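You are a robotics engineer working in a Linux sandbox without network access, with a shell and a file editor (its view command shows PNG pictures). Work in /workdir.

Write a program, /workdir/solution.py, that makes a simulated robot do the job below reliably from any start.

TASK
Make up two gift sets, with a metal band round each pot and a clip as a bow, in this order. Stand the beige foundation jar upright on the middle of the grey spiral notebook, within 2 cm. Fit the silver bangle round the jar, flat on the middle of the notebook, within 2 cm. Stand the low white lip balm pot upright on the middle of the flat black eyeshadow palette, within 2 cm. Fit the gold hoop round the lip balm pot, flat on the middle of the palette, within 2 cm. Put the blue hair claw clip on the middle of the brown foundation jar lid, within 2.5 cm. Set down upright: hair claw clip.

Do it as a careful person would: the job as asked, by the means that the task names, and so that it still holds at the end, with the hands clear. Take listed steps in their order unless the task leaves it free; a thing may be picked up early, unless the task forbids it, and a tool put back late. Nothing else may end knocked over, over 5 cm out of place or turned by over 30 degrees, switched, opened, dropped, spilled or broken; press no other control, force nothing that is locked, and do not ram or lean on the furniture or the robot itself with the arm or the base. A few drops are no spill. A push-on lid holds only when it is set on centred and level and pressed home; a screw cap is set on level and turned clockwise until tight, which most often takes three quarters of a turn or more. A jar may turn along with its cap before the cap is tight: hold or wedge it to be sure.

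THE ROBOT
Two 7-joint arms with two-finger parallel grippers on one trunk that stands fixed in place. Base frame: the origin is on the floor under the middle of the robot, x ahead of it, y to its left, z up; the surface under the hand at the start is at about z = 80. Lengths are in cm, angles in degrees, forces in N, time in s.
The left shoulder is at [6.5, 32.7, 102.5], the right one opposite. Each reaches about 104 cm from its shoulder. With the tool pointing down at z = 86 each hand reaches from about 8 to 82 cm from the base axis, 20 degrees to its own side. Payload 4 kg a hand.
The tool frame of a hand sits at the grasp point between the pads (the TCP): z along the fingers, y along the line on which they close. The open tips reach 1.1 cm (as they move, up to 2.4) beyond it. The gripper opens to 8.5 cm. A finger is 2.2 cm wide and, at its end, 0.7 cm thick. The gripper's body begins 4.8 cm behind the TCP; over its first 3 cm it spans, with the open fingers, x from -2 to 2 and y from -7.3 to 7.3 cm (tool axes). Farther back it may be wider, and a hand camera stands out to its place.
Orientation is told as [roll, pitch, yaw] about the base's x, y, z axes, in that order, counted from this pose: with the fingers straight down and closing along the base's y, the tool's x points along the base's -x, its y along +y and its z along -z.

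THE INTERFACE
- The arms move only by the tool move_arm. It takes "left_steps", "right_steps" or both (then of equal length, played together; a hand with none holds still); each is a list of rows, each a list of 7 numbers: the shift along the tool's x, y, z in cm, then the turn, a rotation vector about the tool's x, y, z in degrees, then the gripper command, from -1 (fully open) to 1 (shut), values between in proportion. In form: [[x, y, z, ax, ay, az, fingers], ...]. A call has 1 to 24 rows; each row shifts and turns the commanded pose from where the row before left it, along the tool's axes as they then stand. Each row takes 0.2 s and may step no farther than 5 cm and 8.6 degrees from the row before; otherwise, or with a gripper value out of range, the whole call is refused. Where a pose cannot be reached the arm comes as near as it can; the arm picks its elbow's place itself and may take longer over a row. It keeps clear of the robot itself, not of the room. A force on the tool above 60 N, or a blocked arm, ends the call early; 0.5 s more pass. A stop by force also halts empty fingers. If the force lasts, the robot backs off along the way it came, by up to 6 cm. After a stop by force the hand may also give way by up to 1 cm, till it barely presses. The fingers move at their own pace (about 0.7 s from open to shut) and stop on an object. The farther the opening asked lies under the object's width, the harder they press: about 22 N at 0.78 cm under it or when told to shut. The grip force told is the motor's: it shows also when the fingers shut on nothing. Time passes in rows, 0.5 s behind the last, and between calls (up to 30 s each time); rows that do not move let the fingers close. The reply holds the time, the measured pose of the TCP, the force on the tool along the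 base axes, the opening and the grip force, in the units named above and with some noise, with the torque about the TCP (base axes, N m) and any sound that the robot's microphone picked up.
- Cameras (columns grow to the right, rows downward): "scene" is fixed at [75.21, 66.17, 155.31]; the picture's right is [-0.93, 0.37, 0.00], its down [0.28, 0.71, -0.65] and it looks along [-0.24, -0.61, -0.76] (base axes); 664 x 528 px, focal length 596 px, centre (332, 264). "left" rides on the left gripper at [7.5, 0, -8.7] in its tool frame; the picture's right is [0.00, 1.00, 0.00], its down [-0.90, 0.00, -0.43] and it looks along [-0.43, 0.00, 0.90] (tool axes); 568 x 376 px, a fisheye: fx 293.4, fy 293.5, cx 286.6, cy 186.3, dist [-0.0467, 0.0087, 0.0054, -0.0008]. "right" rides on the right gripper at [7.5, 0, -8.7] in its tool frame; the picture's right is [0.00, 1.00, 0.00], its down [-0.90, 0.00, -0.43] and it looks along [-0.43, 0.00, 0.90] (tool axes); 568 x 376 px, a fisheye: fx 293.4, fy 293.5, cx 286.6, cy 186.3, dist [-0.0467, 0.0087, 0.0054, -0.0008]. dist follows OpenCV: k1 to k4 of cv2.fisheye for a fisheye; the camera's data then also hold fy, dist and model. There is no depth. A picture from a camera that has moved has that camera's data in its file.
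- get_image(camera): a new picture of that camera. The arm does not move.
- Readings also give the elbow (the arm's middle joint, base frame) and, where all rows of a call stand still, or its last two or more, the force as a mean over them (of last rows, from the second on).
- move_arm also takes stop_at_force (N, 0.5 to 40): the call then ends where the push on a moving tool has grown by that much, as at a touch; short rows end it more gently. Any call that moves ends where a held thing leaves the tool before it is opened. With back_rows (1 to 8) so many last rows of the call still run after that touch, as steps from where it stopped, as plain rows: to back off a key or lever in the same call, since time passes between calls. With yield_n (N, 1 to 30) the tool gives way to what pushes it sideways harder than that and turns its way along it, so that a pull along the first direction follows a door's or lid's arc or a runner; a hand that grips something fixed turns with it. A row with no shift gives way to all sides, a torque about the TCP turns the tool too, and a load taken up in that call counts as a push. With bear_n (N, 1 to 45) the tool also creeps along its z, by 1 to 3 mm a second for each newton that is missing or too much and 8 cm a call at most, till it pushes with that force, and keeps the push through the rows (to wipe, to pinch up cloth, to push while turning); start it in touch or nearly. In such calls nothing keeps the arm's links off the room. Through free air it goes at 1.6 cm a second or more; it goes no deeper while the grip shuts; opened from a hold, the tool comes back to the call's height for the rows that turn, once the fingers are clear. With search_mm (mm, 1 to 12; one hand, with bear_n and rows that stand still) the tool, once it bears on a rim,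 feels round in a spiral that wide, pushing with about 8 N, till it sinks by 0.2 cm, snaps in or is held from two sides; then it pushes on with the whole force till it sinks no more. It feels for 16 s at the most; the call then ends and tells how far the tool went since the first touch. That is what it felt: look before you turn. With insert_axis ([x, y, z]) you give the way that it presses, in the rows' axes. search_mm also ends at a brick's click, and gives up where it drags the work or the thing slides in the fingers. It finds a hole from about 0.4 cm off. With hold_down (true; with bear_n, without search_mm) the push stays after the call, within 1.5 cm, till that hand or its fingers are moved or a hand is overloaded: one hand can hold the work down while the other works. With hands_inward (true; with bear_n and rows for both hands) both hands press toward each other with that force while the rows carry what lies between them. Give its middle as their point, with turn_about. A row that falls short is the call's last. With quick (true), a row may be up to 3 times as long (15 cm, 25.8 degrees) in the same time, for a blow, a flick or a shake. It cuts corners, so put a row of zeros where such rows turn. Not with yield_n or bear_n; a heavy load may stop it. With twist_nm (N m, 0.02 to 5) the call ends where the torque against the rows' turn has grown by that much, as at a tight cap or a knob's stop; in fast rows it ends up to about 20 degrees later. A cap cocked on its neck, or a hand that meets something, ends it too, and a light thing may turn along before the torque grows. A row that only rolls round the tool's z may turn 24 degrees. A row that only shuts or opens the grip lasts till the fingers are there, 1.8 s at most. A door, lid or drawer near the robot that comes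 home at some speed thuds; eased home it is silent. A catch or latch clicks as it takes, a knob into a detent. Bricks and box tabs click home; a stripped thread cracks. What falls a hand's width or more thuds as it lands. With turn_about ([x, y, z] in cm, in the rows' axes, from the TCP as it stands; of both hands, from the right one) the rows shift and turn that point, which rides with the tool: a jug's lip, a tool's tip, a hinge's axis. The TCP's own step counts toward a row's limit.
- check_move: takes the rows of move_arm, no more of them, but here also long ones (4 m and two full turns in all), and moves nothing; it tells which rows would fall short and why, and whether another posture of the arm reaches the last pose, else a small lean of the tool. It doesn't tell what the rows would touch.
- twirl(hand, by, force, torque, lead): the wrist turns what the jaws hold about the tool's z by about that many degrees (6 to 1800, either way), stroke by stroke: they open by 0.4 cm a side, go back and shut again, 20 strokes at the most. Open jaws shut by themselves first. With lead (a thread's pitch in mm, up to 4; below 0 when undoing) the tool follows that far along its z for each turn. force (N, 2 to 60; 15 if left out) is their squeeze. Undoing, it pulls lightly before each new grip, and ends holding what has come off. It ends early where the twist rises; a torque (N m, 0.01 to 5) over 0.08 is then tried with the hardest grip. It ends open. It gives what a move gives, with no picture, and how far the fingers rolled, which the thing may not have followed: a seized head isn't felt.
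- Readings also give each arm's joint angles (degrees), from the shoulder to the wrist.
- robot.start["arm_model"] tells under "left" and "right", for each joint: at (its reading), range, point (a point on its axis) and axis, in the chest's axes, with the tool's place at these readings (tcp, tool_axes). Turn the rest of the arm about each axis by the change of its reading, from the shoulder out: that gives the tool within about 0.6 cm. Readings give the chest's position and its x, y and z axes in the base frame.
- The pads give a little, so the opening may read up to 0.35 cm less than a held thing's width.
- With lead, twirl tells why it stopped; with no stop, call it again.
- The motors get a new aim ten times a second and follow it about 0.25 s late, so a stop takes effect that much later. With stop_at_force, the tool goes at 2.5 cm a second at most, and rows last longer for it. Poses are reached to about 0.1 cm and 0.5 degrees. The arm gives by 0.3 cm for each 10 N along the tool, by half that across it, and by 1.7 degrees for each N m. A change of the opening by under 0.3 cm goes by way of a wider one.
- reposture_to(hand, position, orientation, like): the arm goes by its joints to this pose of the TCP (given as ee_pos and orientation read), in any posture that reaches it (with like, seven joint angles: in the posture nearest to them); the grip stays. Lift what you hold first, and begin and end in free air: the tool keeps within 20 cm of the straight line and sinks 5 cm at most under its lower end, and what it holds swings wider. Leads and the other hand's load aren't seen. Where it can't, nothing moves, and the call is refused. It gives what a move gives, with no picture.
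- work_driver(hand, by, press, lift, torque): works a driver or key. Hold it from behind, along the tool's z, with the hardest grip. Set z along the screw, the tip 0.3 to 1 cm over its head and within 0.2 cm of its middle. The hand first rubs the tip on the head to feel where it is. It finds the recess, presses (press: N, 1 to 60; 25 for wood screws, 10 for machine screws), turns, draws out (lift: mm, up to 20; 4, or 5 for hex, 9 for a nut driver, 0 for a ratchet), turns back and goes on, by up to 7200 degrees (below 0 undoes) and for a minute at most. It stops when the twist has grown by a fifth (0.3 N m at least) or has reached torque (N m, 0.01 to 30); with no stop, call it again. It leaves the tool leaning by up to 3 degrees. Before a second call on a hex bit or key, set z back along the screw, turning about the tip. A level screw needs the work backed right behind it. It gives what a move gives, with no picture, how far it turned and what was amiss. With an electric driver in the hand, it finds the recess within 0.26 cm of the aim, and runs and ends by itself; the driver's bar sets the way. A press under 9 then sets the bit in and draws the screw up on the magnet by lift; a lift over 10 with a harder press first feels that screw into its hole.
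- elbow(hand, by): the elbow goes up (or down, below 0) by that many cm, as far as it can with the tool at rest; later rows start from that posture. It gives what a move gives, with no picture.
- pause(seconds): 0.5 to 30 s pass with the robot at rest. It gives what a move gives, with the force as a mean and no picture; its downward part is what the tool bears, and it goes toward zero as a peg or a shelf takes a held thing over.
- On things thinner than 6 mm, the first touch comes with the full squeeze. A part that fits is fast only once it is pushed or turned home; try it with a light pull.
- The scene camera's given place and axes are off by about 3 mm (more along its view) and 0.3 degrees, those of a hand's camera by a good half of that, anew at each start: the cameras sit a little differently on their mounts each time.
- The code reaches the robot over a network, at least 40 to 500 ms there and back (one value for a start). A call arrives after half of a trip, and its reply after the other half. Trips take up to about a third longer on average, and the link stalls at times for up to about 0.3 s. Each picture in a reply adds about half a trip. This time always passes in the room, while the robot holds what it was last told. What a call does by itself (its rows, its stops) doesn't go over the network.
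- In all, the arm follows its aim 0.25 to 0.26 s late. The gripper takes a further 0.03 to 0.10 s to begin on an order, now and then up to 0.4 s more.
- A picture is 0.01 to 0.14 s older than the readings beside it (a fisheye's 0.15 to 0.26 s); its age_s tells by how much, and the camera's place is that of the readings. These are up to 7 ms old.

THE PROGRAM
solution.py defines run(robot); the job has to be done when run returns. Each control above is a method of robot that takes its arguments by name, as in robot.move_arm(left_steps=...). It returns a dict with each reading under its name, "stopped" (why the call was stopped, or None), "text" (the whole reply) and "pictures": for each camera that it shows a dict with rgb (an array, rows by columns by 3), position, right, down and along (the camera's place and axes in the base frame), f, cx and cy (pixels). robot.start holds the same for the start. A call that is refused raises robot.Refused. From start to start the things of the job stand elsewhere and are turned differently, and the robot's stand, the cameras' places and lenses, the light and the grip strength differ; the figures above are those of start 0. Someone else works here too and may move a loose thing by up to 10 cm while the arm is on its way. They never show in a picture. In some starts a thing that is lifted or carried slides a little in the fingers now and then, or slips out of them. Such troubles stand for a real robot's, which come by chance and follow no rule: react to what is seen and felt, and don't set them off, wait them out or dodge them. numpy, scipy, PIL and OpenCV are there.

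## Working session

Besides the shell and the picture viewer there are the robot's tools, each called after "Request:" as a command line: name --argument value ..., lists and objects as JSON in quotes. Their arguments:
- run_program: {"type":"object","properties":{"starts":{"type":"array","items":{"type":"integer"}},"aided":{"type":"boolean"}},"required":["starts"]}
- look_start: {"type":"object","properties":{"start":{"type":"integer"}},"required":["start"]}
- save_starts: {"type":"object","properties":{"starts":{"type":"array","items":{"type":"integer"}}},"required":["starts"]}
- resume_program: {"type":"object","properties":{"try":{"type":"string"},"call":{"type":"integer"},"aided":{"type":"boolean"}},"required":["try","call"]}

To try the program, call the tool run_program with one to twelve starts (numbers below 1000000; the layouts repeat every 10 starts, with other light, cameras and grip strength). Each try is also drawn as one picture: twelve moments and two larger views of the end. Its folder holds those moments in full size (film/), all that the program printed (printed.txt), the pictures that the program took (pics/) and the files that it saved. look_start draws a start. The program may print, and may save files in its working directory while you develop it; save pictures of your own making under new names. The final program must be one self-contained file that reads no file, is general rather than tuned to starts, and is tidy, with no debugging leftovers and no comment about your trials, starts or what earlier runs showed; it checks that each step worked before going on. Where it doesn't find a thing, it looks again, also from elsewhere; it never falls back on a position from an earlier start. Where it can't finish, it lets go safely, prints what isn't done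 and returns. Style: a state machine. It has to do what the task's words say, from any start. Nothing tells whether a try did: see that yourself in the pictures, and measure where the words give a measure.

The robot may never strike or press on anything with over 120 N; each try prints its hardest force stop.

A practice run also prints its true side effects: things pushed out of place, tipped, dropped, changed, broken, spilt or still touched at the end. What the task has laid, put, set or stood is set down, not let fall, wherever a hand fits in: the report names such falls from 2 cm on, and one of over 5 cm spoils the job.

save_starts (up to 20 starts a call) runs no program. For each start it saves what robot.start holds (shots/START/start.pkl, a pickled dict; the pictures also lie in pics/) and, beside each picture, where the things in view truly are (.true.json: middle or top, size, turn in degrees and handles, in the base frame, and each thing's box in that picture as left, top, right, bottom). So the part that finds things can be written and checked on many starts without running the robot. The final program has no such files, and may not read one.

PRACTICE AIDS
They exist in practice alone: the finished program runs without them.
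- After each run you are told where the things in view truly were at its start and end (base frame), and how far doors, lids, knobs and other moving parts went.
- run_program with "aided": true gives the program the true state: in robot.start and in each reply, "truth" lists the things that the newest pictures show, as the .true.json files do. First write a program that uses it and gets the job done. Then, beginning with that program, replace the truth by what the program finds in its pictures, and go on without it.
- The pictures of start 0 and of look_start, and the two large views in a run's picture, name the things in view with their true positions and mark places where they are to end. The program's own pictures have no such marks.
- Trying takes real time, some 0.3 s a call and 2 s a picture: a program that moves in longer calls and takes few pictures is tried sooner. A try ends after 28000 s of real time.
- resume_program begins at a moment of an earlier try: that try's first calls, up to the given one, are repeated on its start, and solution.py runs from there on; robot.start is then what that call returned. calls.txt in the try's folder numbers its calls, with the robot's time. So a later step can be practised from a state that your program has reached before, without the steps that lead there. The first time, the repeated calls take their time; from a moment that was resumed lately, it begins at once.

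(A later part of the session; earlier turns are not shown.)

Request:
run_program --starts '[30,31,32,33,34,35,36,37,38,39]' --aided true

```text
start 30: the program ran to its end; ended at 344 s after 165 calls; force stops 0; side effects: none; picture: runs/012_start30/film.png
truly, at the start (base frame, cm): foundation jar middle [73.5, 33.9, 82.8], turned -120.0 degrees; spiral notebook middle [48.5, -1.7, 80.7], turned -135.0 degrees; bangle middle [63.3, 7.4, 80.2], turned -65.0 degrees; lip balm pot middle [71.6, 29.3, 81.1], turned -125.0 degrees; eyeshadow palette middle [54.9, 15.9, 80.4], turned 67.0 degrees; hoop earring middle [72.7, 2.1, 80.2], turned -64.0 degrees; hair claw clip middle [66.6, 16.6, 81.6], turned -125.0 degrees; foundation jar lid middle [73.5, 33.9, 84.7], turned -120.0 degrees; notebook cover middle [49.2, -1.8, 81.0], turned to -0.0 degrees (shut 0.0, open 180.0); eyeshadow palette lid middle [55.0, 15.9, 81.3], turned to -0.0 degrees (shut 0.0, open 120.0)
truly, at the end (base frame, cm): foundation jar middle [49.1, -2.1, 83.9], turned -119.0 degrees; spiral notebook middle [48.5, -1.7, 80.7], turned -135.0 degrees; bangle middle [49.3, -2.2, 81.3], turned -64.0 degrees; lip balm pot middle [54.8, 15.9, 82.6], turned -125.0 degrees; eyeshadow palette middle [54.9, 15.9, 80.4], turned 67.0 degrees; hoop earring middle [54.8, 16.0, 81.7], turned -53.0 degrees; hair claw clip middle [49.1, -1.4, 88.7], turned 172.0 degrees; foundation jar lid middle [49.1, -2.1, 85.8], turned -119.0 degrees; lip balm pot lid middle [54.8, 15.9, 83.6], turned -125.0 degrees; eyeshadow palette lid middle [55.0, 15.9, 81.3], turned to -0.0 degrees (shut 0.0, open 120.0); perfume bottle cap middle [67.2, 24.4, 85.9], turned -120.0 degrees; perfume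 bottle middle [67.2, 24.4, 83.1], turned -120.0 degrees; hair cream tube middle [75.7, 24.4, 96.7], turned -117.0 degrees; hair claw jaw middle [48.9, -2.7, 88.5], turned to -0.0 degrees (shut 0.0, open 50.0); hair claw clip middle [68.9, 20.0, 81.2], turned -147.0 degrees; hair claw jaw middle [69.4, 19.1, 80.9], turned to -0.0 degrees (shut 0.0, open 50.0)
truly, parts that move: notebook cover turns from 0 (shut) to 180 (open) degrees: -0 at the start, -0 to -0 on the way, -0 at the end; eyeshadow palette lid turns from 0 (shut) to 120 (open) degrees: -0 at the start, -0 to -0 on the way, -0 at the end; hair claw jaw turns from 0 (shut) to 50 (open) degrees: -0 at the start, -0 to -0 on the way, -0 at the end; hair claw jaw turns from 0 (shut) to 50 (open) degrees: -0 at the start, -0 to -0 on the way, -0 at the end; hair claw jaw turns from 0 (shut) to 50 (open) degrees: -0 at the start, -0 to -0 on the way, -0 at the end; hair claw jaw turns from 0 (shut) to 50 (open) degrees: -0 at the start, -0 to -0 on the way, -0 at the end; hair claw jaw turns from 0 (shut) to 50 (open) degrees: -0 at the start, -0 to -0 on the way, -0 at the end; trinket box lid turns from 0 (shut) to 110 (open) degrees: 21.8 at the start, 21.8 to 21.8 on the way, 21.8 at the end
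[hoop 236s] Setback in APPROACH: the hoop is no longer where it was
[clip 343s] Both gift sets are made up.

start 31: the program ran to its end; ended at 317 s after 156 calls; force stops 0; side effects: none; picture: runs/012_start31/film.png
truly, at the start (base frame, cm): foundation jar middle [77.0, 37.4, 82.8], turned -120.0 degrees; spiral notebook middle [54.4, 1.8, 80.7], turned -139.0 degrees; bangle middle [82.3, 0.7, 80.2], turned 25.0 degrees; lip balm pot middle [75.1, 32.8, 81.1], turned -125.0 degrees; eyeshadow palette middle [59.0, 21.6, 80.4], turned -135.0 degrees; hoop earring middle [74.8, 9.9, 80.2], turned -29.0 degrees; hair claw clip middle [70.1, 20.2, 81.6], turned -125.0 degrees; foundation jar lid middle [77.0, 37.4, 84.7], turned -120.0 degrees; eyeshadow palette lid middle [59.0, 21.6, 81.3], turned to -0.0 degrees (shut 0.0, open 120.0); perfume bottle cap middle [70.7, 28.0, 85.9], turned -120.0 degrees; perfume bottle middle [70.7, 28.0, 83.1], turned -120.0 degrees; hair cream tube middle [79.2, 27.9, 96.7], turned -117.0 degrees; lip balm pot lid middle [75.1, 32.8, 82.1], turned -125.0 degrees; hair claw clip middle [72.4, 23.6, 81.2], turned -147.0 degrees; hair claw jaw middle [71.1, 19.4, 81.4], turned to -0.0 degrees (shut 0.0, open 50.0); hair claw jaw middle [73.0, 22.7, 80.9], turned to -0.0 degrees (shut 0.0, open 50.0)
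truly, at the end (base frame, cm): foundation jar middle [55.0, 1.6, 83.9], turned -122.0 degrees; spiral notebook middle [54.4, 1.8, 80.7], turned -139.0 degrees; bangle middle [54.9, 1.8, 81.3], turned 13.0 degrees; lip balm pot middle [59.1, 21.7, 82.6], turned -127.0 degrees; eyeshadow palette middle [59.0, 21.6, 80.4], turned -135.0 degrees; hoop earring middle [59.4, 21.5, 81.7], turned -28.0 degrees; hair claw clip middle [54.7, 2.3, 88.7], turned 178.0 degrees; foundation jar lid middle [55.0, 1.6, 85.8], turned -122.0 degrees; lip balm pot lid middle [59.1, 21.7, 83.6], turned -127.0 degrees; eyeshadow palette lid middle [59.0, 21.6, 81.3], turned to -0.0 degrees (shut 0.0, open 120.0); perfume bottle cap middle [70.7, 28.0, 85.9], turned -120.0 degrees; hair claw jaw middle [54.6, 1.0, 88.5], turned to -0.0 degrees (shut 0.0, open 50.0); perfume bottle middle [70.7, 28.0, 83.1], turned -120.0 degrees; hair cream tube middle [79.2, 27.9, 96.7], turned -117.0 degrees; hair claw clip middle [72.4, 23.6, 81.2], turned -147.0 degrees; notebook cover middle [55.1, 1.6, 81.0], turned to -0.0 degrees (shut 0.0, open 180.0)
truly, parts that move: eyeshadow palette lid turns from 0 (shut) to 120 (open) degrees: -0 at the start, -0 to -0 on the way, -0 at the end; hair claw jaw turns from 0 (shut) to 50 (open) degrees: -0 at the start, -0 to -0 on the way, -0 at the end; hair claw jaw turns from 0 (shut) to 50 (open) degrees: -0 at the start, -0 to -0 on the way, -0 at the end; notebook cover turns from 0 (shut) to 180 (open) degrees: -0 at the start, -0 to -0 on the way, -0 at the end; hair claw jaw turns from 0 (shut) to 50 (open) degrees: -0 at the start, -0 to -0 on the way, -0 at the end; hair claw jaw turns from 0 (shut) to 50 (open) degrees: -0 at the start, -0 to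 -0 on the way, -0 at the end; hair claw jaw turns from 0 (shut) to 50 (open) degrees: -0 at the start, -0 to -0 on the way, -0 at the end; trinket box lid turns from 0 (shut) to 110 (open) degrees: 21.8 at the start, 21.8 to 21.8 on the way, 21.8 at the end
[clip 317s] Both gift sets are made up.

start 32: the program ran to its end; ended at 344 s after 169 calls; force stops 0; side effects: none; picture: runs/012_start32/film.png
truly, at the start (base frame, cm): foundation jar middle [77.0, 30.3, 82.8], turned -120.0 degrees; spiral notebook middle [52.0, -5.2, 80.7], turned -135.0 degrees; bangle middle [71.0, 3.4, 80.2], turned 124.0 degrees; eyeshadow palette middle [57.6, 9.8, 80.4], turned -46.0 degrees; hoop earring middle [80.5, -0.9, 80.2], turned 22.0 degrees; hair claw clip middle [70.1, 13.1, 81.6], turned -125.0 degrees; foundation jar lid middle [77.0, 30.3, 84.7], turned -120.0 degrees; notebook cover middle [52.7, -5.3, 81.0], turned to -0.0 degrees (shut 0.0, open 180.0); eyeshadow palette lid middle [57.6, 9.8, 81.3], turned to -0.0 degrees (shut 0.0, open 120.0)
truly, at the end (base frame, cm): foundation jar middle [52.6, -5.5, 83.9], turned -121.0 degrees; spiral notebook middle [52.0, -5.2, 80.7], turned -135.0 degrees; bangle middle [52.6, -5.5, 81.3], turned 121.0 degrees; lip balm pot middle [57.6, 10.0, 82.6], turned -124.0 degrees; eyeshadow palette middle [57.6, 9.8, 80.4], turned -46.0 degrees; hoop earring middle [57.7, 10.1, 81.7], turned -11.0 degrees; hair claw clip middle [52.7, -4.8, 88.7], turned 165.0 degrees; foundation jar lid middle [52.6, -5.5, 85.8], turned -121.0 degrees; lip balm pot lid middle [57.6, 10.0, 83.6], turned -124.0 degrees; eyeshadow palette lid middle [57.6, 9.8, 81.3], turned to -0.0 degrees (shut 0.0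, open 120.0); perfume bottle cap middle [70.7, 20.9, 85.9], turned -120.0 degrees; hair claw jaw middle [52.4, -6.0, 88.5], turned to -0.0 degrees (shut 0.0, open 50.0); perfume bottle middle [70.7, 20.9, 83.1], turned -120.0 degrees; hair cream tube middle [79.2, 20.8, 96.7], turned -117.0 degrees; hair claw clip middle [72.4, 16.5, 81.2], turned -147.0 degrees; notebook cover middle [52.7, -5.3, 81.0], turned to -0.0 degrees (shut 0.0, open 180.0)
truly, parts that move: notebook cover turns from 0 (shut) to 180 (open) degrees: -0 at the start, -0 to -0 on the way, -0 at the end; eyeshadow palette lid turns from 0 (shut) to 120 (open) degrees: -0 at the start, -0 to -0 on the way, -0 at the end; hair claw jaw turns from 0 (shut) to 50 (open) degrees: -0 at the start, -0 to -0 on the way, -0 at the end; hair claw jaw turns from 0 (shut) to 50 (open) degrees: -0 at the start, -0 to -0 on the way, -0 at the end; hair claw jaw turns from 0 (shut) to 50 (open) degrees: -0 at the start, -0 to -0 on the way, -0 at the end; hair claw jaw turns from 0 (shut) to 50 (open) degrees: -0 at the start, -0 to -0 on the way, -0 at the end; hair claw jaw turns from 0 (shut) to 50 (open) degrees: -0 at the start, -0 to -0 on the way, -0 at the end; trinket box lid turns from 0 (shut) to 110 (open) degrees: 21.8 at the start, 21.8 to 21.8 on the way, 21.8 at the end
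[hoop 242s] Setback in CARRY: stopped in row 5 (left hand): the held thing left the tool; the commanded pose is now the measured one
[clip 344s] Both gift sets are made up.

start 33: the program ran to its end; ended at 290 s after 153 calls; force stops 0; side effects: none; picture: runs/012_start33/film.png
truly, at the start (base frame, cm): foundation jar middle [73.5, 33.9, 82.8], turned -120.0 degrees; spiral notebook middle [54.3, -7.5, 80.7], turned 48.0 degrees; bangle middle [60.5, 8.9, 80.2], turned 22.0 degrees; lip balm pot middle [71.6, 29.3, 81.1], turned -125.0 degrees; eyeshadow palette middle [55.5, 18.0, 80.4], turned -135.0 degrees; hoop earring middle [74.5, -0.4, 80.2], turned 15.0 degrees; hair claw clip middle [66.5, 16.6, 81.6], turned -125.0 degrees; foundation jar lid middle [73.5, 33.9, 84.7], turned -120.0 degrees; notebook cover middle [53.6, -7.4, 81.0], turned to -0.0 degrees (shut 0.0, open 180.0); eyeshadow palette lid middle [55.5, 18.1, 81.3], turned to -0.0 degrees (shut 0.0, open 120.0); perfume bottle cap middle [67.2, 24.4, 85.9], turned -120.0 degrees; hair cream tube middle [75.7, 24.4, 96.7], turned -117.0 degrees; perfume bottle middle [67.2, 24.4, 83.1], turned -120.0 degrees; lip balm pot lid middle [71.6, 29.3, 82.1], turned -125.0 degrees; hair claw clip middle [68.9, 20.1, 81.2], turned -147.0 degrees; hair claw jaw middle [67.6, 15.9, 81.4], turned to -0.0 degrees (shut 0.0, open 50.0)
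truly, at the end (base frame, cm): foundation jar middle [53.4, -7.7, 83.9], turned -120.0 degrees; spiral notebook middle [54.3, -7.5, 80.7], turned 48.0 degrees; bangle middle [53.4, -7.8, 81.3], turned 20.0 degrees; lip balm pot middle [55.8, 17.9, 82.6], turned -126.0 degrees; eyeshadow palette middle [55.5, 18.0, 80.4], turned -135.0 degrees; hoop earring middle [55.7, 17.8, 81.7], turned -2.0 degrees; hair claw clip middle [53.5, -7.2, 88.7], turned 165.0 degrees; foundation jar lid middle [53.4, -7.7, 85.8], turned -120.0 degrees; lip balm pot lid middle [55.8, 17.9, 83.6], turned -126.0 degrees; eyeshadow palette lid middle [55.5, 18.1, 81.3], turned to -0.0 degrees (shut 0.0, open 120.0); perfume bottle cap middle [67.2, 24.4, 85.9], turned -120.0 degrees; perfume bottle middle [67.2, 24.4, 83.1], turned -120.0 degrees; hair cream tube middle [75.7, 24.4, 96.7], turned -117.0 degrees; hair claw jaw middle [53.2, -8.4, 88.5], turned to -0.0 degrees (shut 0.0, open 50.0); hair claw clip middle [68.9, 20.1, 81.2], turned -147.0 degrees; hair claw jaw middle [69.4, 19.2, 80.9], turned to -0.0 degrees (shut 0.0, open 50.0)
truly, parts that move: notebook cover turns from 0 (shut) to 180 (open) degrees: -0 at the start, -0 to -0 on the way, -0 at the end; eyeshadow palette lid turns from 0 (shut) to 120 (open) degrees: -0 at the start, -0 to -0 on the way, -0 at the end; hair claw jaw turns from 0 (shut) to 50 (open) degrees: -0 at the start, -0 to -0 on the way, -0 at the end; hair claw jaw turns from 0 (shut) to 50 (open) degrees: -0 at the start, -0 to -0 on the way, -0 at the end; hair claw jaw turns from 0 (shut) to 50 (open) degrees: -0 at the start, -0 to -0 on the way, -0 at the end; hair claw jaw turns from 0 (shut) to 50 (open) degrees: -0 at the start, -0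 to -0 on the way, -0 at the end; hair claw jaw turns from 0 (shut) to 50 (open) degrees: -0 at the start, -0 to -0 on the way, -0 at the end; trinket box lid turns from 0 (shut) to 110 (open) degrees: 21.8 at the start, 21.8 to 21.8 on the way, 21.8 at the end
[clip 290s] Both gift sets are made up.

start 34: the program ran to its end; ended at 335 s after 169 calls; force stops 0; side effects: none; picture: runs/012_start34/film.png
truly, at the start (base frame, cm): foundation jar middle [77.0, 30.3, 82.8], turned -120.0 degrees; spiral notebook middle [61.4, -14.3, 80.7], turned 132.0 degrees; bangle middle [65.8, 4.9, 80.2], turned -135.0 degrees; lip balm pot middle [75.1, 25.7, 81.1], turned -125.0 degrees; eyeshadow palette middle [61.1, 13.4, 80.4], turned -139.0 degrees; hoop earring middle [78.7, -1.8, 80.2], turned -32.0 degrees; hair claw clip middle [70.1, 13.1, 81.6], turned -125.0 degrees; foundation jar lid middle [77.0, 30.3, 84.7], turned -120.0 degrees; eyeshadow palette lid middle [61.1, 13.5, 81.3], turned to -0.0 degrees (shut 0.0, open 120.0); perfume bottle cap middle [70.7, 20.9, 85.9], turned -120.0 degrees; notebook cover middle [61.2, -15.0, 81.0], turned to -0.0 degrees (shut 0.0, open 180.0); perfume bottle middle [70.7, 20.9, 83.1], turned -120.0 degrees; hair cream tube middle [79.2, 20.8, 96.7], turned -117.0 degrees; lip balm pot lid middle [75.1, 25.7, 82.1], turned -125.0 degrees; hair claw clip middle [72.4, 16.5, 81.2], turned -147.0 degrees; hair claw jaw middle [71.1, 12.3, 81.4], turned to -0.0 degrees (shut 0.0, open 50.0)
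truly, at the end (base frame, cm): foundation jar middle [61.1, -15.0, 83.9], turned -121.0 degrees; spiral notebook middle [61.4, -14.3, 80.7], turned 132.0 degrees; bangle middle [61.3, -14.9, 81.3], turned -136.0 degrees; lip balm pot middle [61.1, 13.5, 82.6], turned -124.0 degrees; eyeshadow palette middle [61.1, 13.5, 80.4], turned -139.0 degrees; hoop earring middle [61.1, 13.5, 81.7], turned -3.0 degrees; hair claw clip middle [61.3, -14.4, 88.7], turned 158.0 degrees; foundation jar lid middle [61.1, -15.0, 85.8], turned -121.0 degrees; lip balm pot lid middle [61.1, 13.5, 83.6], turned -124.0 degrees; eyeshadow palette lid middle [61.0, 13.5, 81.3], turned to -0.0 degrees (shut 0.0, open 120.0); perfume bottle cap middle [70.7, 20.9, 85.9], turned -120.0 degrees; perfume bottle middle [70.7, 20.9, 83.1], turned -120.0 degrees; hair claw jaw middle [60.8, -15.6, 88.5], turned to -0.0 degrees (shut 0.0, open 50.0); hair cream tube middle [79.2, 20.8, 96.7], turned -117.0 degrees; hair claw clip middle [72.4, 16.5, 81.2], turned -147.0 degrees; hair claw jaw middle [73.0, 15.6, 80.9], turned to -0.0 degrees (shut 0.0, open 50.0)
truly, parts that move: eyeshadow palette lid turns from 0 (shut) to 120 (open) degrees: -0 at the start, -0 to -0 on the way, -0 at the end; notebook cover turns from 0 (shut) to 180 (open) degrees: -0 at the start, -0 to -0 on the way, -0 at the end; hair claw jaw turns from 0 (shut) to 50 (open) degrees: -0 at the start, -0 to -0 on the way, -0 at the end; hair claw jaw turns from 0 (shut) to 50 (open) degrees: -0 at the start, -0 to -0 on the way, -0 at the end; hair claw jaw turns from 0 (shut) to 50 (open) degrees: -0 at the start, -0 to -0 on the way, -0 at the end; hair claw jaw turns from 0 (shut) to 50 (open) degrees: -0 at the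 start, -0 to -0 on the way, -0 at the end; hair claw jaw turns from 0 (shut) to 50 (open) degrees: -0 at the start, -0 to -0 on the way, -0 at the end; trinket box lid turns from 0 (shut) to 110 (open) degrees: 21.8 at the start, 21.8 to 21.8 on the way, 21.8 at the end
[hoop 233s] Setback in CARRY: stopped in row 13 (left hand): the held thing left the tool; the commanded pose is now the measured one
[clip 335s] Both gift sets are made up.

start 35: the program ran to its end; ended at 409 s after 202 calls; force stops 0; side effects: none; picture: runs/012_start35/film.png
truly, at the start (base frame, cm): foundation jar middle [73.5, 33.9, 82.8], turned -120.0 degrees; spiral notebook middle [48.5, -1.7, 80.7], turned -135.0 degrees; bangle middle [60.6, 7.4, 80.2], turned 61.0 degrees; lip balm pot middle [71.6, 29.3, 81.1], turned -125.0 degrees; eyeshadow palette middle [55.5, 18.0, 80.4], turned -135.0 degrees; hoop earring middle [74.6, -4.9, 80.2], turned -166.0 degrees; hair claw clip middle [66.5, 16.6, 81.6], turned -125.0 degrees; foundation jar lid middle [73.5, 33.9, 84.7], turned -120.0 degrees; perfume bottle cap middle [67.2, 24.4, 85.9], turned -120.0 degrees; hair cream tube middle [75.7, 24.4, 96.7], turned -117.0 degrees; eyeshadow palette lid middle [55.5, 18.1, 81.3], turned to -0.0 degrees (shut 0.0, open 120.0); notebook cover middle [49.2, -1.8, 81.0], turned to -0.0 degrees (shut 0.0, open 180.0); perfume bottle middle [67.2, 24.4, 83.1], turned -120.0 degrees; lip balm pot lid middle [71.6, 29.3, 82.1], turned -125.0 degrees; hair claw clip middle [68.9, 20.1, 81.2], turned -147.0 degrees; hair claw jaw middle [69.4, 19.2, 80.9], turned to -0.0 degrees (shut 0.0, open 50.0)
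truly, at the end (base frame, cm): foundation jar middle [49.1, -2.2, 83.9], turned -118.0 degrees; spiral notebook middle [48.5, -1.7, 80.7], turned -135.0 degrees; bangle middle [49.0, -2.2, 81.3], turned 61.0 degrees; lip balm pot middle [55.7, 18.1, 82.6], turned -126.0 degrees; eyeshadow palette middle [55.5, 18.0, 80.4], turned -135.0 degrees; hoop earring middle [55.5, 17.9, 81.7], turned 168.0 degrees; hair claw clip middle [49.0, -1.6, 88.7], turned 166.0 degrees; foundation jar lid middle [49.1, -2.2, 85.8], turned -118.0 degrees; lip balm pot lid middle [55.7, 18.1, 83.6], turned -126.0 degrees; eyeshadow palette lid middle [55.5, 18.1, 81.3], turned to -0.0 degrees (shut 0.0, open 120.0); perfume bottle cap middle [67.2, 24.4, 85.9], turned -120.0 degrees; perfume bottle middle [67.2, 24.4, 83.1], turned -120.0 degrees; hair cream tube middle [75.7, 24.4, 96.7], turned -117.0 degrees; hair claw jaw middle [48.7, -2.8, 88.5], turned to -0.0 degrees (shut 0.0, open 50.0); hair claw clip middle [68.9, 20.1, 81.2], turned -147.0 degrees; hair claw jaw middle [69.4, 19.2, 80.9], turned to -0.0 degrees (shut 0.0, open 50.0)
truly, parts that move: eyeshadow palette lid turns from 0 (shut) to 120 (open) degrees: -0 at the start, -0 to -0 on the way, -0 at the end; notebook cover turns from 0 (shut) to 180 (open) degrees: -0 at the start, -0 to -0 on the way, -0 at the end; hair claw jaw turns from 0 (shut) to 50 (open) degrees: -0 at the start, -0 to -0 on the way, -0 at the end; hair claw jaw turns from 0 (shut) to 50 (open) degrees: -0 at the start, -0 to -0 on the way, -0 at the end; hair claw jaw turns from 0 (shut) to 50 (open) degrees: -0 at the start, -0 to -0 on the way, -0 at the end; hair claw jaw turns from 0 (shut) to 50 (open) degrees: -0 at the start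, -0 to -0 on the way, -0 at the end; hair claw jaw turns from 0 (shut) to 50 (open) degrees: -0 at the start, -0 to -0 on the way, -0 at the end; trinket box lid turns from 0 (shut) to 110 (open) degrees: 21.8 at the start, 21.8 to 21.8 on the way, 21.8 at the end
[bangle 149s] Setback in CARRY: the bangle has slipped out
[bangle 180s] Setback in CARRY: stopped in row 9 (left hand): the held thing left the tool; the commanded pose is now the measured one
[bangle 209s] Setback in CARRY: stopped in row 3 (left hand): the held thing left the tool; the commanded pose is now the measured one
[clip 409s] Both gift sets are made up.

start 36: the program ran to its end; ended at 354 s after 174 calls; force stops 0; side effects: none; picture: runs/012_start36/film.png
truly, at the start (base frame, cm): foundation jar middle [69.9, 37.4, 82.8], turned -120.0 degrees; spiral notebook middle [54.1, -8.6, 80.7], turned 50.0 degrees; bangle middle [64.3, 10.0, 80.2], turned -8.0 degrees; lip balm pot middle [68.0, 32.8, 81.1], turned -125.0 degrees; eyeshadow palette middle [51.8, 18.7, 80.4], turned -49.0 degrees; hoop earring middle [74.5, 0.6, 80.2], turned 141.0 degrees; hair claw clip middle [63.0, 20.1, 81.6], turned -125.0 degrees; foundation jar lid middle [69.9, 37.4, 84.7], turned -120.0 degrees; notebook cover middle [53.3, -8.5, 81.0], turned to -0.0 degrees (shut 0.0, open 180.0); perfume bottle cap middle [63.6, 28.0, 85.9], turned -120.0 degrees; hair cream tube middle [72.1, 27.9, 96.7], turned -117.0 degrees; eyeshadow palette lid middle [51.7, 18.7, 81.3], turned to -0.0 degrees (shut 0.0, open 120.0); perfume bottle middle [63.6, 28.0, 83.1], turned -120.0 degrees; lip balm pot lid middle [68.0, 32.8, 82.1], turned -125.0 degrees; hair claw clip middle [65.4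, 23.6, 81.2], turned -147.0 degrees; lipstick cap middle [70.3, 22.5, 85.0], turned -115.0 degrees
truly, at the end (base frame, cm): foundation jar middle [53.1, -8.4, 83.9], turned -121.0 degrees; spiral notebook middle [54.1, -8.6, 80.7], turned 50.0 degrees; bangle middle [53.1, -8.4, 81.3], turned -6.0 degrees; lip balm pot middle [51.6, 18.6, 82.6], turned -128.0 degrees; eyeshadow palette middle [51.8, 18.7, 80.4], turned -49.0 degrees; hoop earring middle [51.7, 18.7, 81.7], turned 137.0 degrees; hair claw clip middle [53.2, -7.8, 88.7], turned 159.0 degrees; foundation jar lid middle [53.1, -8.4, 85.8], turned -121.0 degrees; lip balm pot lid middle [51.6, 18.6, 83.6], turned -128.0 degrees; eyeshadow palette lid middle [51.7, 18.7, 81.3], turned to -0.0 degrees (shut 0.0, open 120.0); perfume bottle cap middle [63.6, 28.0, 85.9], turned -120.0 degrees; hair cream tube middle [72.1, 27.9, 96.7], turned -117.0 degrees; perfume bottle middle [63.6, 28.0, 83.1], turned -120.0 degrees; hair claw clip middle [65.4, 23.6, 81.2], turned -147.0 degrees; hair claw jaw middle [65.9, 22.7, 80.9], turned to -0.0 degrees (shut 0.0, open 50.0); lipstick cap middle [70.3, 22.5, 85.0], turned -115.0 degrees
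truly, parts that move: notebook cover turns from 0 (shut) to 180 (open) degrees: -0 at the start, -0 to -0 on the way, -0 at the end; eyeshadow palette lid turns from 0 (shut) to 120 (open) degrees: -0 at the start, -0 to -0 on the way, -0 at the end; hair claw jaw turns from 0 (shut) to 50 (open) degrees: -0 at the start, -0 to -0 on the way, -0 at the end; hair claw jaw turns from 0 (shut) to 50 (open) degrees: -0 at the start, -0 to -0 on the way, -0 at the end; hair claw jaw turns from 0 (shut) to 50 (open) degrees: -0 at the start, -0 to -0 on the way, -0 at the end; hair claw jaw turns from 0 (shut) to 50 (open) degrees: -0 at the start, -0 to -0 on the way, -0 at the end; hair claw jaw turns from 0 (shut) to 50 (open) degrees: -0 at the start, -0 to -0 on the way, -0 at the end; trinket box lid turns from 0 (shut) to 110 (open) degrees: 21.8 at the start, 21.8 to 21.8 on the way, 21.8 at the end
[hoop 244s] Setback in CARRY: stopped in row 12 (left hand): the held thing left the tool; the commanded pose is now the measured one
[clip 354s] Both gift sets are made up.

start 37: the program ran to its end; ended at 307 s after 167 calls; force stops 0; side effects: none; picture: runs/012_start37/film.png
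truly, at the start (base frame, cm): foundation jar middle [77.0, 37.4, 82.8], turned -120.0 degrees; spiral notebook middle [52.0, 1.9, 80.7], turned -135.0 degrees; bangle middle [76.9, -2.6, 80.2], turned 167.0 degrees; lip balm pot middle [75.1, 32.8, 81.1], turned -125.0 degrees; eyeshadow palette middle [59.3, 19.8, 80.4], turned 35.0 degrees; hoop earring middle [66.5, 12.5, 80.2], turned 96.0 degrees; hair claw clip middle [70.1, 20.2, 81.6], turned -125.0 degrees; foundation jar lid middle [77.0, 37.4, 84.7], turned -120.0 degrees; notebook cover middle [52.7, 1.7, 81.0], turned to -0.0 degrees (shut 0.0, open 180.0); eyeshadow palette lid middle [59.3, 19.8, 81.3], turned to -0.0 degrees (shut 0.0, open 120.0); perfume bottle cap middle [70.7, 28.0, 85.9], turned -120.0 degrees; perfume bottle middle [70.7, 28.0, 83.1], turned -120.0 degrees; hair cream tube middle [79.2, 27.9, 96.7], turned -117.0 degrees
truly, at the end (base frame, cm): foundation jar middle [52.8, 1.6, 83.9], turned -124.0 degrees; spiral notebook middle [52.0, 1.9, 80.7], turned -135.0 degrees; bangle middle [52.9, 1.5, 81.3], turned 158.0 degrees; lip balm pot middle [59.3, 19.8, 82.6], turned -123.0 degrees; eyeshadow palette middle [59.3, 19.8, 80.4], turned 35.0 degrees; hoop earring middle [59.2, 19.8, 81.7], turned 95.0 degrees; hair claw clip middle [52.9, 2.2, 88.7], turned 172.0 degrees; foundation jar lid middle [52.8, 1.6, 85.8], turned -124.0 degrees; lip balm pot lid middle [59.3, 19.8, 83.6], turned -123.0 degrees; eyeshadow palette lid middle [59.3, 19.8, 81.3], turned to -0.0 degrees (shut 0.0, open 120.0); perfume bottle cap middle [70.7, 28.0, 85.9], turned -120.0 degrees; hair claw jaw middle [52.7, 1.0, 88.5], turned to -0.0 degrees (shut 0.0, open 50.0); perfume bottle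 middle [70.7, 28.0, 83.1], turned -120.0 degrees; hair cream tube middle [79.2, 27.9, 96.7], turned -117.0 degrees; notebook cover middle [52.7, 1.7, 81.0], turned to -0.0 degrees (shut 0.0, open 180.0); hair claw clip middle [72.4, 23.6, 81.2], turned -147.0 degrees
truly, parts that move: notebook cover turns from 0 (shut) to 180 (open) degrees: -0 at the start, -0 to -0 on the way, -0 at the end; eyeshadow palette lid turns from 0 (shut) to 120 (open) degrees: -0 at the start, -0 to -0 on the way, -0 at the end; hair claw jaw turns from 0 (shut) to 50 (open) degrees: -0 at the start, -0 to -0 on the way, -0 at the end; hair claw jaw turns from 0 (shut) to 50 (open) degrees: -0 at the start, -0 to -0 on the way, -0 at the end; hair claw jaw turns from 0 (shut) to 50 (open) degrees: -0 at the start, -0 to -0 on the way, -0 at the end; hair claw jaw turns from 0 (shut) to 50 (open) degrees: -0 at the start, -0 to -0 on the way, -0 at the end; hair claw jaw turns from 0 (shut) to 50 (open) degrees: -0 at the start, -0 to -0 on the way, -0 at the end; trinket box lid turns from 0 (shut) to 110 (open) degrees: 21.8 at the start, 21.8 to 21.8 on the way, 21.8 at the end
[bangle 125s] Setback in APPROACH: the bangle is no longer where it was
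[clip 307s] Both gift sets are made up.

start 38: the program ran to its end; ended at 313 s after 169 calls; force stops 0; side effects: none; picture: runs/012_start38/film.png
truly, at the start (base frame, cm): foundation jar middle [73.5, 33.9, 82.8], turned -120.0 degrees; spiral notebook middle [48.5, -1.7, 80.7], turned -135.0 degrees; bangle middle [69.7, -7.1, 80.2], turned -26.0 degrees; lip balm pot middle [71.6, 29.3, 81.1], turned -125.0 degrees; eyeshadow palette middle [55.5, 18.0, 80.4], turned -135.0 degrees; hoop earring middle [77.3, -0.8, 80.2], turned -175.0 degrees; hair claw clip middle [66.5, 16.6, 81.6], turned -125.0 degrees; foundation jar lid middle [73.5, 33.9, 84.7], turned -120.0 degrees; notebook cover middle [49.2, -1.8, 81.0], turned to -0.0 degrees (shut 0.0, open 180.0); perfume bottle cap middle [67.2, 24.4, 85.9], turned -120.0 degrees; hair cream tube middle [75.7, 24.4, 96.7], turned -117.0 degrees; perfume bottle middle [67.2, 24.4, 83.1], turned -120.0 degrees; eyeshadow palette lid middle [55.5, 18.1, 81.3], turned to -0.0 degrees (shut 0.0, open 120.0); lip balm pot lid middle [71.6, 29.3, 82.1], turned -125.0 degrees; hair claw clip middle [68.9, 20.1, 81.2], turned -147.0 degrees; cologne bottle cap middle [81.9, 27.2, 90.2], turned -115.0 degrees
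truly, at the end (base frame, cm): foundation jar middle [48.9, -1.9, 83.9], turned -119.0 degrees; spiral notebook middle [48.5, -1.7, 80.7], turned -135.0 degrees; bangle middle [49.2, -1.8, 81.3], turned -22.0 degrees; lip balm pot middle [55.6, 18.0, 82.6], turned -127.0 degrees; eyeshadow palette middle [55.5, 18.0, 80.4], turned -135.0 degrees; hoop earring middle [55.5, 17.8, 81.7], turned -178.0 degrees; hair claw clip middle [48.9, -1.3, 88.7], turned 172.0 degrees; foundation jar lid middle [48.9, -1.9, 85.8], turned -119.0 degrees; lip balm pot lid middle [55.6, 18.0, 83.6], turned -127.0 degrees; eyeshadow palette lid middle [55.5, 18.1, 81.3], turned to -0.0 degrees (shut 0.0, open 120.0); perfume bottle cap middle [67.2, 24.4, 85.9], turned -120.0 degrees; perfume bottle middle [67.2, 24.4, 83.1], turned -120.0 degrees; hair cream tube middle [75.7, 24.4, 96.7], turned -117.0 degrees; hair claw jaw middle [48.7, -2.5, 88.5], turned to -0.0 degrees (shut 0.0, open 50.0); hair claw clip middle [68.9, 20.1, 81.2], turned -147.0 degrees; hair claw jaw middle [69.4, 19.2, 80.9], turned to -0.0 degrees (shut 0.0, open 50.0)
truly, parts that move: notebook cover turns from 0 (shut) to 180 (open) degrees: -0 at the start, -0 to -0 on the way, -0 at the end; eyeshadow palette lid turns from 0 (shut) to 120 (open) degrees: -0 at the start, -0 to -0 on the way, -0 at the end; hair claw jaw turns from 0 (shut) to 50 (open) degrees: -0 at the start, -0 to -0 on the way, -0 at the end; hair claw jaw turns from 0 (shut) to 50 (open) degrees: -0 at the start, -0 to -0 on the way, -0 at the end; hair claw jaw turns from 0 (shut) to 50 (open) degrees: -0 at the start, -0 to -0 on the way, -0 at the end; hair claw jaw turns from 0 (shut) to 50 (open) degrees: -0 at the start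, -0 to -0 on the way, -0 at the end; trinket box lid turns from 0 (shut) to 110 (open) degrees: 21.8 at the start, 21.8 to 21.8 on the way, 21.8 at the end; hair cream tube flip lid turns from 0 (shut) to 150 (open) degrees: -0 at the start, -0 to -0 on the way, -0 at the end
[hoop 221s] Setback in APPROACH: the hoop is no longer where it was
[clip 313s] Both gift sets are made up.

start 39: the program ran to its end; ended at 297 s after 153 calls; force stops 0; side effects: none; picture: runs/012_start39/film.png
truly, at the start (base frame, cm): foundation jar middle [73.5, 33.9, 82.8], turned -120.0 degrees; spiral notebook middle [56.8, -9.9, 80.7], turned 131.0 degrees; bangle middle [66.7, 5.4, 80.2], turned 53.0 degrees; lip balm pot middle [71.6, 29.3, 81.1], turned -125.0 degrees; eyeshadow palette middle [55.5, 18.0, 80.4], turned -135.0 degrees; hoop earring middle [75.6, -2.6, 80.2], turned 5.0 degrees; hair claw clip middle [66.6, 16.6, 81.6], turned -125.0 degrees; foundation jar lid middle [73.5, 33.9, 84.7], turned -120.0 degrees; notebook cover middle [56.6, -10.6, 81.0], turned to -0.0 degrees (shut 0.0, open 180.0); eyeshadow palette lid middle [55.5, 18.0, 81.3], turned to -0.0 degrees (shut 0.0, open 120.0); perfume bottle cap middle [67.2, 24.4, 85.9], turned -120.0 degrees; hair cream tube middle [75.7, 24.4, 96.7], turned -117.0 degrees; perfume bottle middle [67.2, 24.4, 83.1], turned -120.0 degrees; hair claw jaw middle [67.6, 15.8, 81.4], turned to -0.0 degrees (shut 0.0, open 50.0); lip balm pot lid middle [71.6, 29.3, 82.1], turned -125.0 degrees; hair claw clip middle [68.9, 20.0, 81.2], turned -147.0 degrees
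truly, at the end (base frame, cm): foundation jar middle [56.7, -11.0, 83.9], turned -121.0 degrees; spiral notebook middle [56.8, -9.9, 80.7], turned 131.0 degrees; bangle middle [56.7, -10.8, 81.3], turned 51.0 degrees; lip balm pot middle [55.5, 18.2, 82.6], turned -127.0 degrees; eyeshadow palette middle [55.5, 18.0, 80.4], turned -135.0 degrees; hoop earring middle [55.6, 18.3, 81.7], turned -12.0 degrees; hair claw clip middle [56.8, -10.3, 88.7], turned 164.0 degrees; foundation jar lid middle [56.7, -11.0, 85.8], turned -121.0 degrees; lip balm pot lid middle [55.5, 18.2, 83.6], turned -127.0 degrees; eyeshadow palette lid middle [55.5, 18.0, 81.3], turned to -0.0 degrees (shut 0.0, open 120.0); perfume bottle cap middle [67.2, 24.4, 85.9], turned -120.0 degrees; perfume bottle middle [67.2, 24.4, 83.1], turned -120.0 degrees; hair cream tube middle [75.7, 24.4, 96.7], turned -117.0 degrees; hair claw jaw middle [56.5, -11.5, 88.5], turned to -0.0 degrees (shut 0.0, open 50.0); hair claw clip middle [68.9, 20.0, 81.2], turned -147.0 degrees; hair claw jaw middle [69.4, 19.1, 80.9], turned to -0.0 degrees (shut 0.0, open 50.0)
truly, parts that move: notebook cover turns from 0 (shut) to 180 (open) degrees: -0 at the start, -0 to -0 on the way, -0 at the end; eyeshadow palette lid turns from 0 (shut) to 120 (open) degrees: -0 at the start, -0 to -0 on the way, -0 at the end; hair claw jaw turns from 0 (shut) to 50 (open) degrees: -0 at the start, -0 to -0 on the way, -0 at the end; hair claw jaw turns from 0 (shut) to 50 (open) degrees: -0 at the start, -0 to -0 on the way, -0 at the end; hair claw jaw turns from 0 (shut) to 50 (open) degrees: -0 at the start, -0 to -0 on the way, -0 at the end; hair claw jaw turns from 0 (shut) to 50 (open) degrees: -0 at the start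, -0 to -0 on the way, -0 at the end; hair claw jaw turns from 0 (shut) to 50 (open) degrees: -0 at the start, -0 to -0 on the way, -0 at the end; trinket box lid turns from 0 (shut) to 110 (open) degrees: 21.8 at the start, 21.8 to 21.8 on the way, 21.8 at the end
[clip 297s] Both gift sets are made up.
```

```bash
cd /workdir; for s in 32 34 35 36; do echo "--- $s"; grep -B7 -A7 "Setback in CARRY" runs/012_start$s/trace.txt | grep -v "pic\|CHOOSE\|RECOVER\|FIND" | sed -E 's/ q \[[^]]*\]//; s/ err \[[^]]*\] F/ F/' | cut -c1-170; done
```

```text
--- 32
== GRIP hoop t 233.5 cpu 65
  mv 2  t 235.3 [80.06, -0.88, 83.27] h-23 t30 F [-0.1, -0.6, 0.1] w 7.16 0.1  
  mv 4 {'stop_at_force': 3} t 237.2 [80.1, -0.82, 81.88] h-23 t30 F [-0.9, 0.5, -0.1] w 7.25 0.3 stopped in row 4 (left hand): the force on the tool changed by as much as
  mv 1  t 238.3 [80.22, -0.72, 82.24] h-23 t30 F [0.3, 0.3, 4.9] w 5.83 27.8  
== CARRY hoop t 238.3 cpu 65
  mv 2  t 241.0 [80.3, -0.55, 83.4] h-23 t30 F [0.2, 0.6, -0.3] w 5.83 27.8  
  mv 19  t 242.5 [77.3, -0.58, 83.35] h-23 t30 F [0.7, -0.7, 0.3] w 4.51 0.0 stopped in row 5 (left hand): the held thing left the tool; the commanded pose is now the mea
!! Setback in CARRY: stopped in row 5 (left hand): the held thing left the tool; the commanded pose is now the measured one
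  mv 7  t 246.1 [77.53, -0.44, 91.49] h-23 t30 F [0.1, 0.4, 1.2] w 4.51 0.0  
  mv 1  t 247.4 [77.53, -0.45, 91.46] h-23 t30 F [0.5, -0.3, -0.1] w 7.21 0.1  
  mv 4  t 249.7 [72.83, 1.78, 92.64] h-25 t30 F [-0.4, 1.0, 0.0] w 7.21 0.0  
--- 34
== GRIP hoop t 222.8 cpu 64
  mv 2  t 224.6 [78.62, -1.71, 83.2] h-19 t25 F [-0.6, -0.1, -0.5] w 7.2 0.0  
  mv 4 {'stop_at_force': 3} t 226.2 [78.57, -1.76, 81.9] h-19 t25 F [-0.7, -0.6, 0.5] w 7.2 0.2 stopped in row 4 (left hand): the force on the tool changed by as much as 
  mv 1  t 227.6 [78.66, -1.76, 82.22] h-19 t25 F [-0.4, 0.3, 4.5] w 5.81 39.7  
== CARRY hoop t 227.6 cpu 65
  mv 2  t 230.1 [78.62, -1.76, 83.32] h-19 t25 F [-0.5, 0.5, 0.5] w 5.81 39.8  
  mv 17  t 233.4 [65.67, 8.27, 86.05] h-10 t25 F [0.2, -1.7, 2.0] w 4.49 0.1 stopped in row 13 (left hand): the held thing left the tool; the commanded pose is now the me
!! Setback in CARRY: stopped in row 13 (left hand): the held thing left the tool; the commanded pose is now the measured one
  mv 6  t 236.6 [65.7, 8.27, 92.03] h-10 t25 F [-0.3, 0.3, -0.7] w 4.49 0.1  
  mv 1  t 237.9 [65.72, 8.28, 92.01] h-10 t25 F [-0.3, -0.2, -0.3] w 7.2 0.1  
  mv 5  t 240.4 [60.5, 8.94, 92.75] h-7 t30 F [0.7, 0.6, -0.2] w 7.2 0.1  
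--- 35
  see bangle OK 0.41 [60.42, 7.43, 80.0] yaw 60 err [-0.18, 0.03] tilt 0 yaw 61.0 z [80.0, 80.5]
== GRIP bangle t 141.9 cpu 49
  mv 2  t 143.9 [60.53, 7.27, 82.43] h15 t-0 F [-0.3, -0.2, 0.2] w 8.55 0.1  
  mv 4 {'stop_at_force': 3} t 145.6 [60.55, 7.31, 81.08] h15 t-0 F [-0.8, 0.3, 1.2] w 8.55 0.5 stopped in row 4 (left hand): the force on the tool changed by as much as w
  mv 1  t 146.7 [60.7, 7.37, 81.58] h15 t0 F [0.0, 1.0, 7.4] w 7.23 34.4  
== CARRY bangle t 146.7 cpu 49
  mv 3  t 148.7 [60.62, 7.5, 84.47] h15 t-0 F [0.1, 0.2, -0.5] w 7.23 0.0  
!! Setback in CARRY: the bangle has slipped out
== LAY_DOWN bangle t 150.0 cpu 50
  mv 2  t 151.9 [61.68, 8.57, 82.79] h16 t0 F [-0.2, 0.0, -0.2] w 7.23 34.6  
  mv 1  t 152.8 [61.66, 8.71, 83.57] h16 t0 F [-0.7, -0.5, 0.3] w 7.23 34.6  
  mv 3 {'stop_at_force': 3} t 154.2 [61.64, 8.69, 82.44] h16 t0 F [-0.3, 0.0, -0.4] w 7.23 34.7  
  mv 3 {'stop_at_force': 3} t 155.6 [61.61, 8.62, 81.77] h16 t0 F [1.5, -0.3, 0.2] w 7.23 34.9  
  mv 1  t 156.8 [61.61, 8.62, 81.79] h16 t0 F [-0.4, 0.6, -0.1] w 8.5 0.0  
--
== GRIP bangle t 170.0 cpu 52
  mv 2  t 172.0 [61.33, 8.56, 82.47] h-15 t-0 F [-0.5, -1.0, -0.1] w 8.5 0.1  
  mv 4 {'stop_at_force': 3} t 173.7 [61.36, 8.64, 81.08] h-15 t0 F [0.1, -0.5, 1.1] w 8.5 0.4 stopped in row 4 (left hand): the force on the tool changed by as much as wa
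  mv 1  t 175.1 [61.53, 8.54, 81.59] h-15 t0 F [-1.1, 1.3, 8.0] w 7.26 34.0  
== CARRY bangle t 175.1 cpu 52
  mv 3  t 177.1 [61.63, 8.67, 84.49] h-15 t0 F [-0.3, 0.7, -0.1] w 7.26 34.3  
  mv 12  t 179.6 [56.27, 2.5, 89.26] h-14 t0 F [0.4, -0.7, 2.3] w 5.94 0.1 stopped in row 9 (left hand): the held thing left the tool; the commanded pose is now the measu
!! Setback in CARRY: stopped in row 9 (left hand): the held thing left the tool; the commanded pose is now the measured one
  mv 3  t 182.2 [56.29, 2.68, 92.01] h-14 t0 F [-0.6, 0.1, -0.4] w 5.94 0.1  
  mv 1  t 183.4 [56.3, 2.7, 92.03] h-14 t0 F [0.4, -0.3, 0.0] w 8.52 0.1  
  mv 6  t 186.3 [50.95, 2.8, 92.65] h-1 t30 F [1.5, 0.5, 0.5] w 8.52 0.1  
--
  see bangle OK 0.41 [60.07, 7.24, 80.0] yaw 230 err [-0.13, -0.06] tilt 0 yaw 61.0 z [80.0, 80.5]
== GRIP bangle t 201.8 cpu 58
  mv 2  t 203.9 [60.13, 7.26, 82.5] h47 t0 F [0.4, 0.6, -0.2] w 8.52 0.1  
  mv 4 {'stop_at_force': 3} t 205.7 [60.0, 7.29, 81.09] h47 t0 F [0.2, 0.5, 0.5] w 8.52 1.0 stopped in row 4 (left hand): the force on the tool changed by as much as was 
  mv 1  t 207.1 [60.15, 7.28, 81.61] h47 t0 F [-2.8, 1.6, 8.1] w 7.17 35.5  
== CARRY bangle t 207.1 cpu 58
  mv 3  t 209.4 [60.22, 7.24, 84.5] h47 t0 F [-0.2, 0.4, 0.4] w 5.9 0.1 stopped in row 3 (left hand): the held thing left the tool; the commanded pose is now the measured
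!! Setback in CARRY: stopped in row 3 (left hand): the held thing left the tool; the commanded pose is now the measured one
  mv 7  t 212.8 [60.27, 7.24, 91.95] h47 t0 F [0.0, -0.8, -0.7] w 5.9 0.2  
  mv 1  t 214.2 [60.28, 7.24, 91.93] h47 t0 F [0.6, 1.2, 0.2] w 8.51 0.0  
  mv 5  t 216.8 [56.86, 3.25, 92.72] h50 t30 F [1.0, 0.0, 0.3] w 8.51 0.0  
--- 36
== GRIP hoop t 234.1 cpu 67
  mv 2  t 235.8 [74.16, 0.72, 83.34] h-55 t35 F [-0.7, 0.5, 0.0] w 7.25 0.1  
  mv 4 {'stop_at_force': 3} t 237.6 [74.2, 0.7, 81.9] h-55 t35 F [-0.4, -0.3, 0.7] w 7.25 0.1 stopped in row 4 (left hand): the force on the tool changed by as much as wa
  mv 1  t 238.7 [74.24, 0.73, 82.22] h-55 t35 F [-0.6, 0.1, 4.3] w 5.81 43.2  
== CARRY hoop t 238.7 cpu 67
  mv 2  t 241.4 [74.21, 0.74, 83.31] h-55 t35 F [0.2, -0.8, -0.3] w 5.81 42.8  
  mv 18  t 244.5 [59.29, 11.2, 84.21] h-57 t35 F [-0.5, 0.2, 0.8] w 4.49 0.0 stopped in row 12 (left hand): the held thing left the tool; the commanded pose is now the me
!! Setback in CARRY: stopped in row 12 (left hand): the held thing left the tool; the commanded pose is now the measured one
  mv 7  t 247.8 [59.26, 11.23, 92.08] h-57 t35 F [0.3, -0.3, 0.1] w 4.49 0.0  
  mv 1  t 248.9 [59.27, 11.2, 91.99] h-57 t35 F [0.0, -0.1, -0.2] w 7.14 0.2  
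  mv 4  t 250.9 [56.27, 14.92, 92.65] h-52 t30 F [-0.8, 0.6, 0.0] w 7.14 0.2  
```

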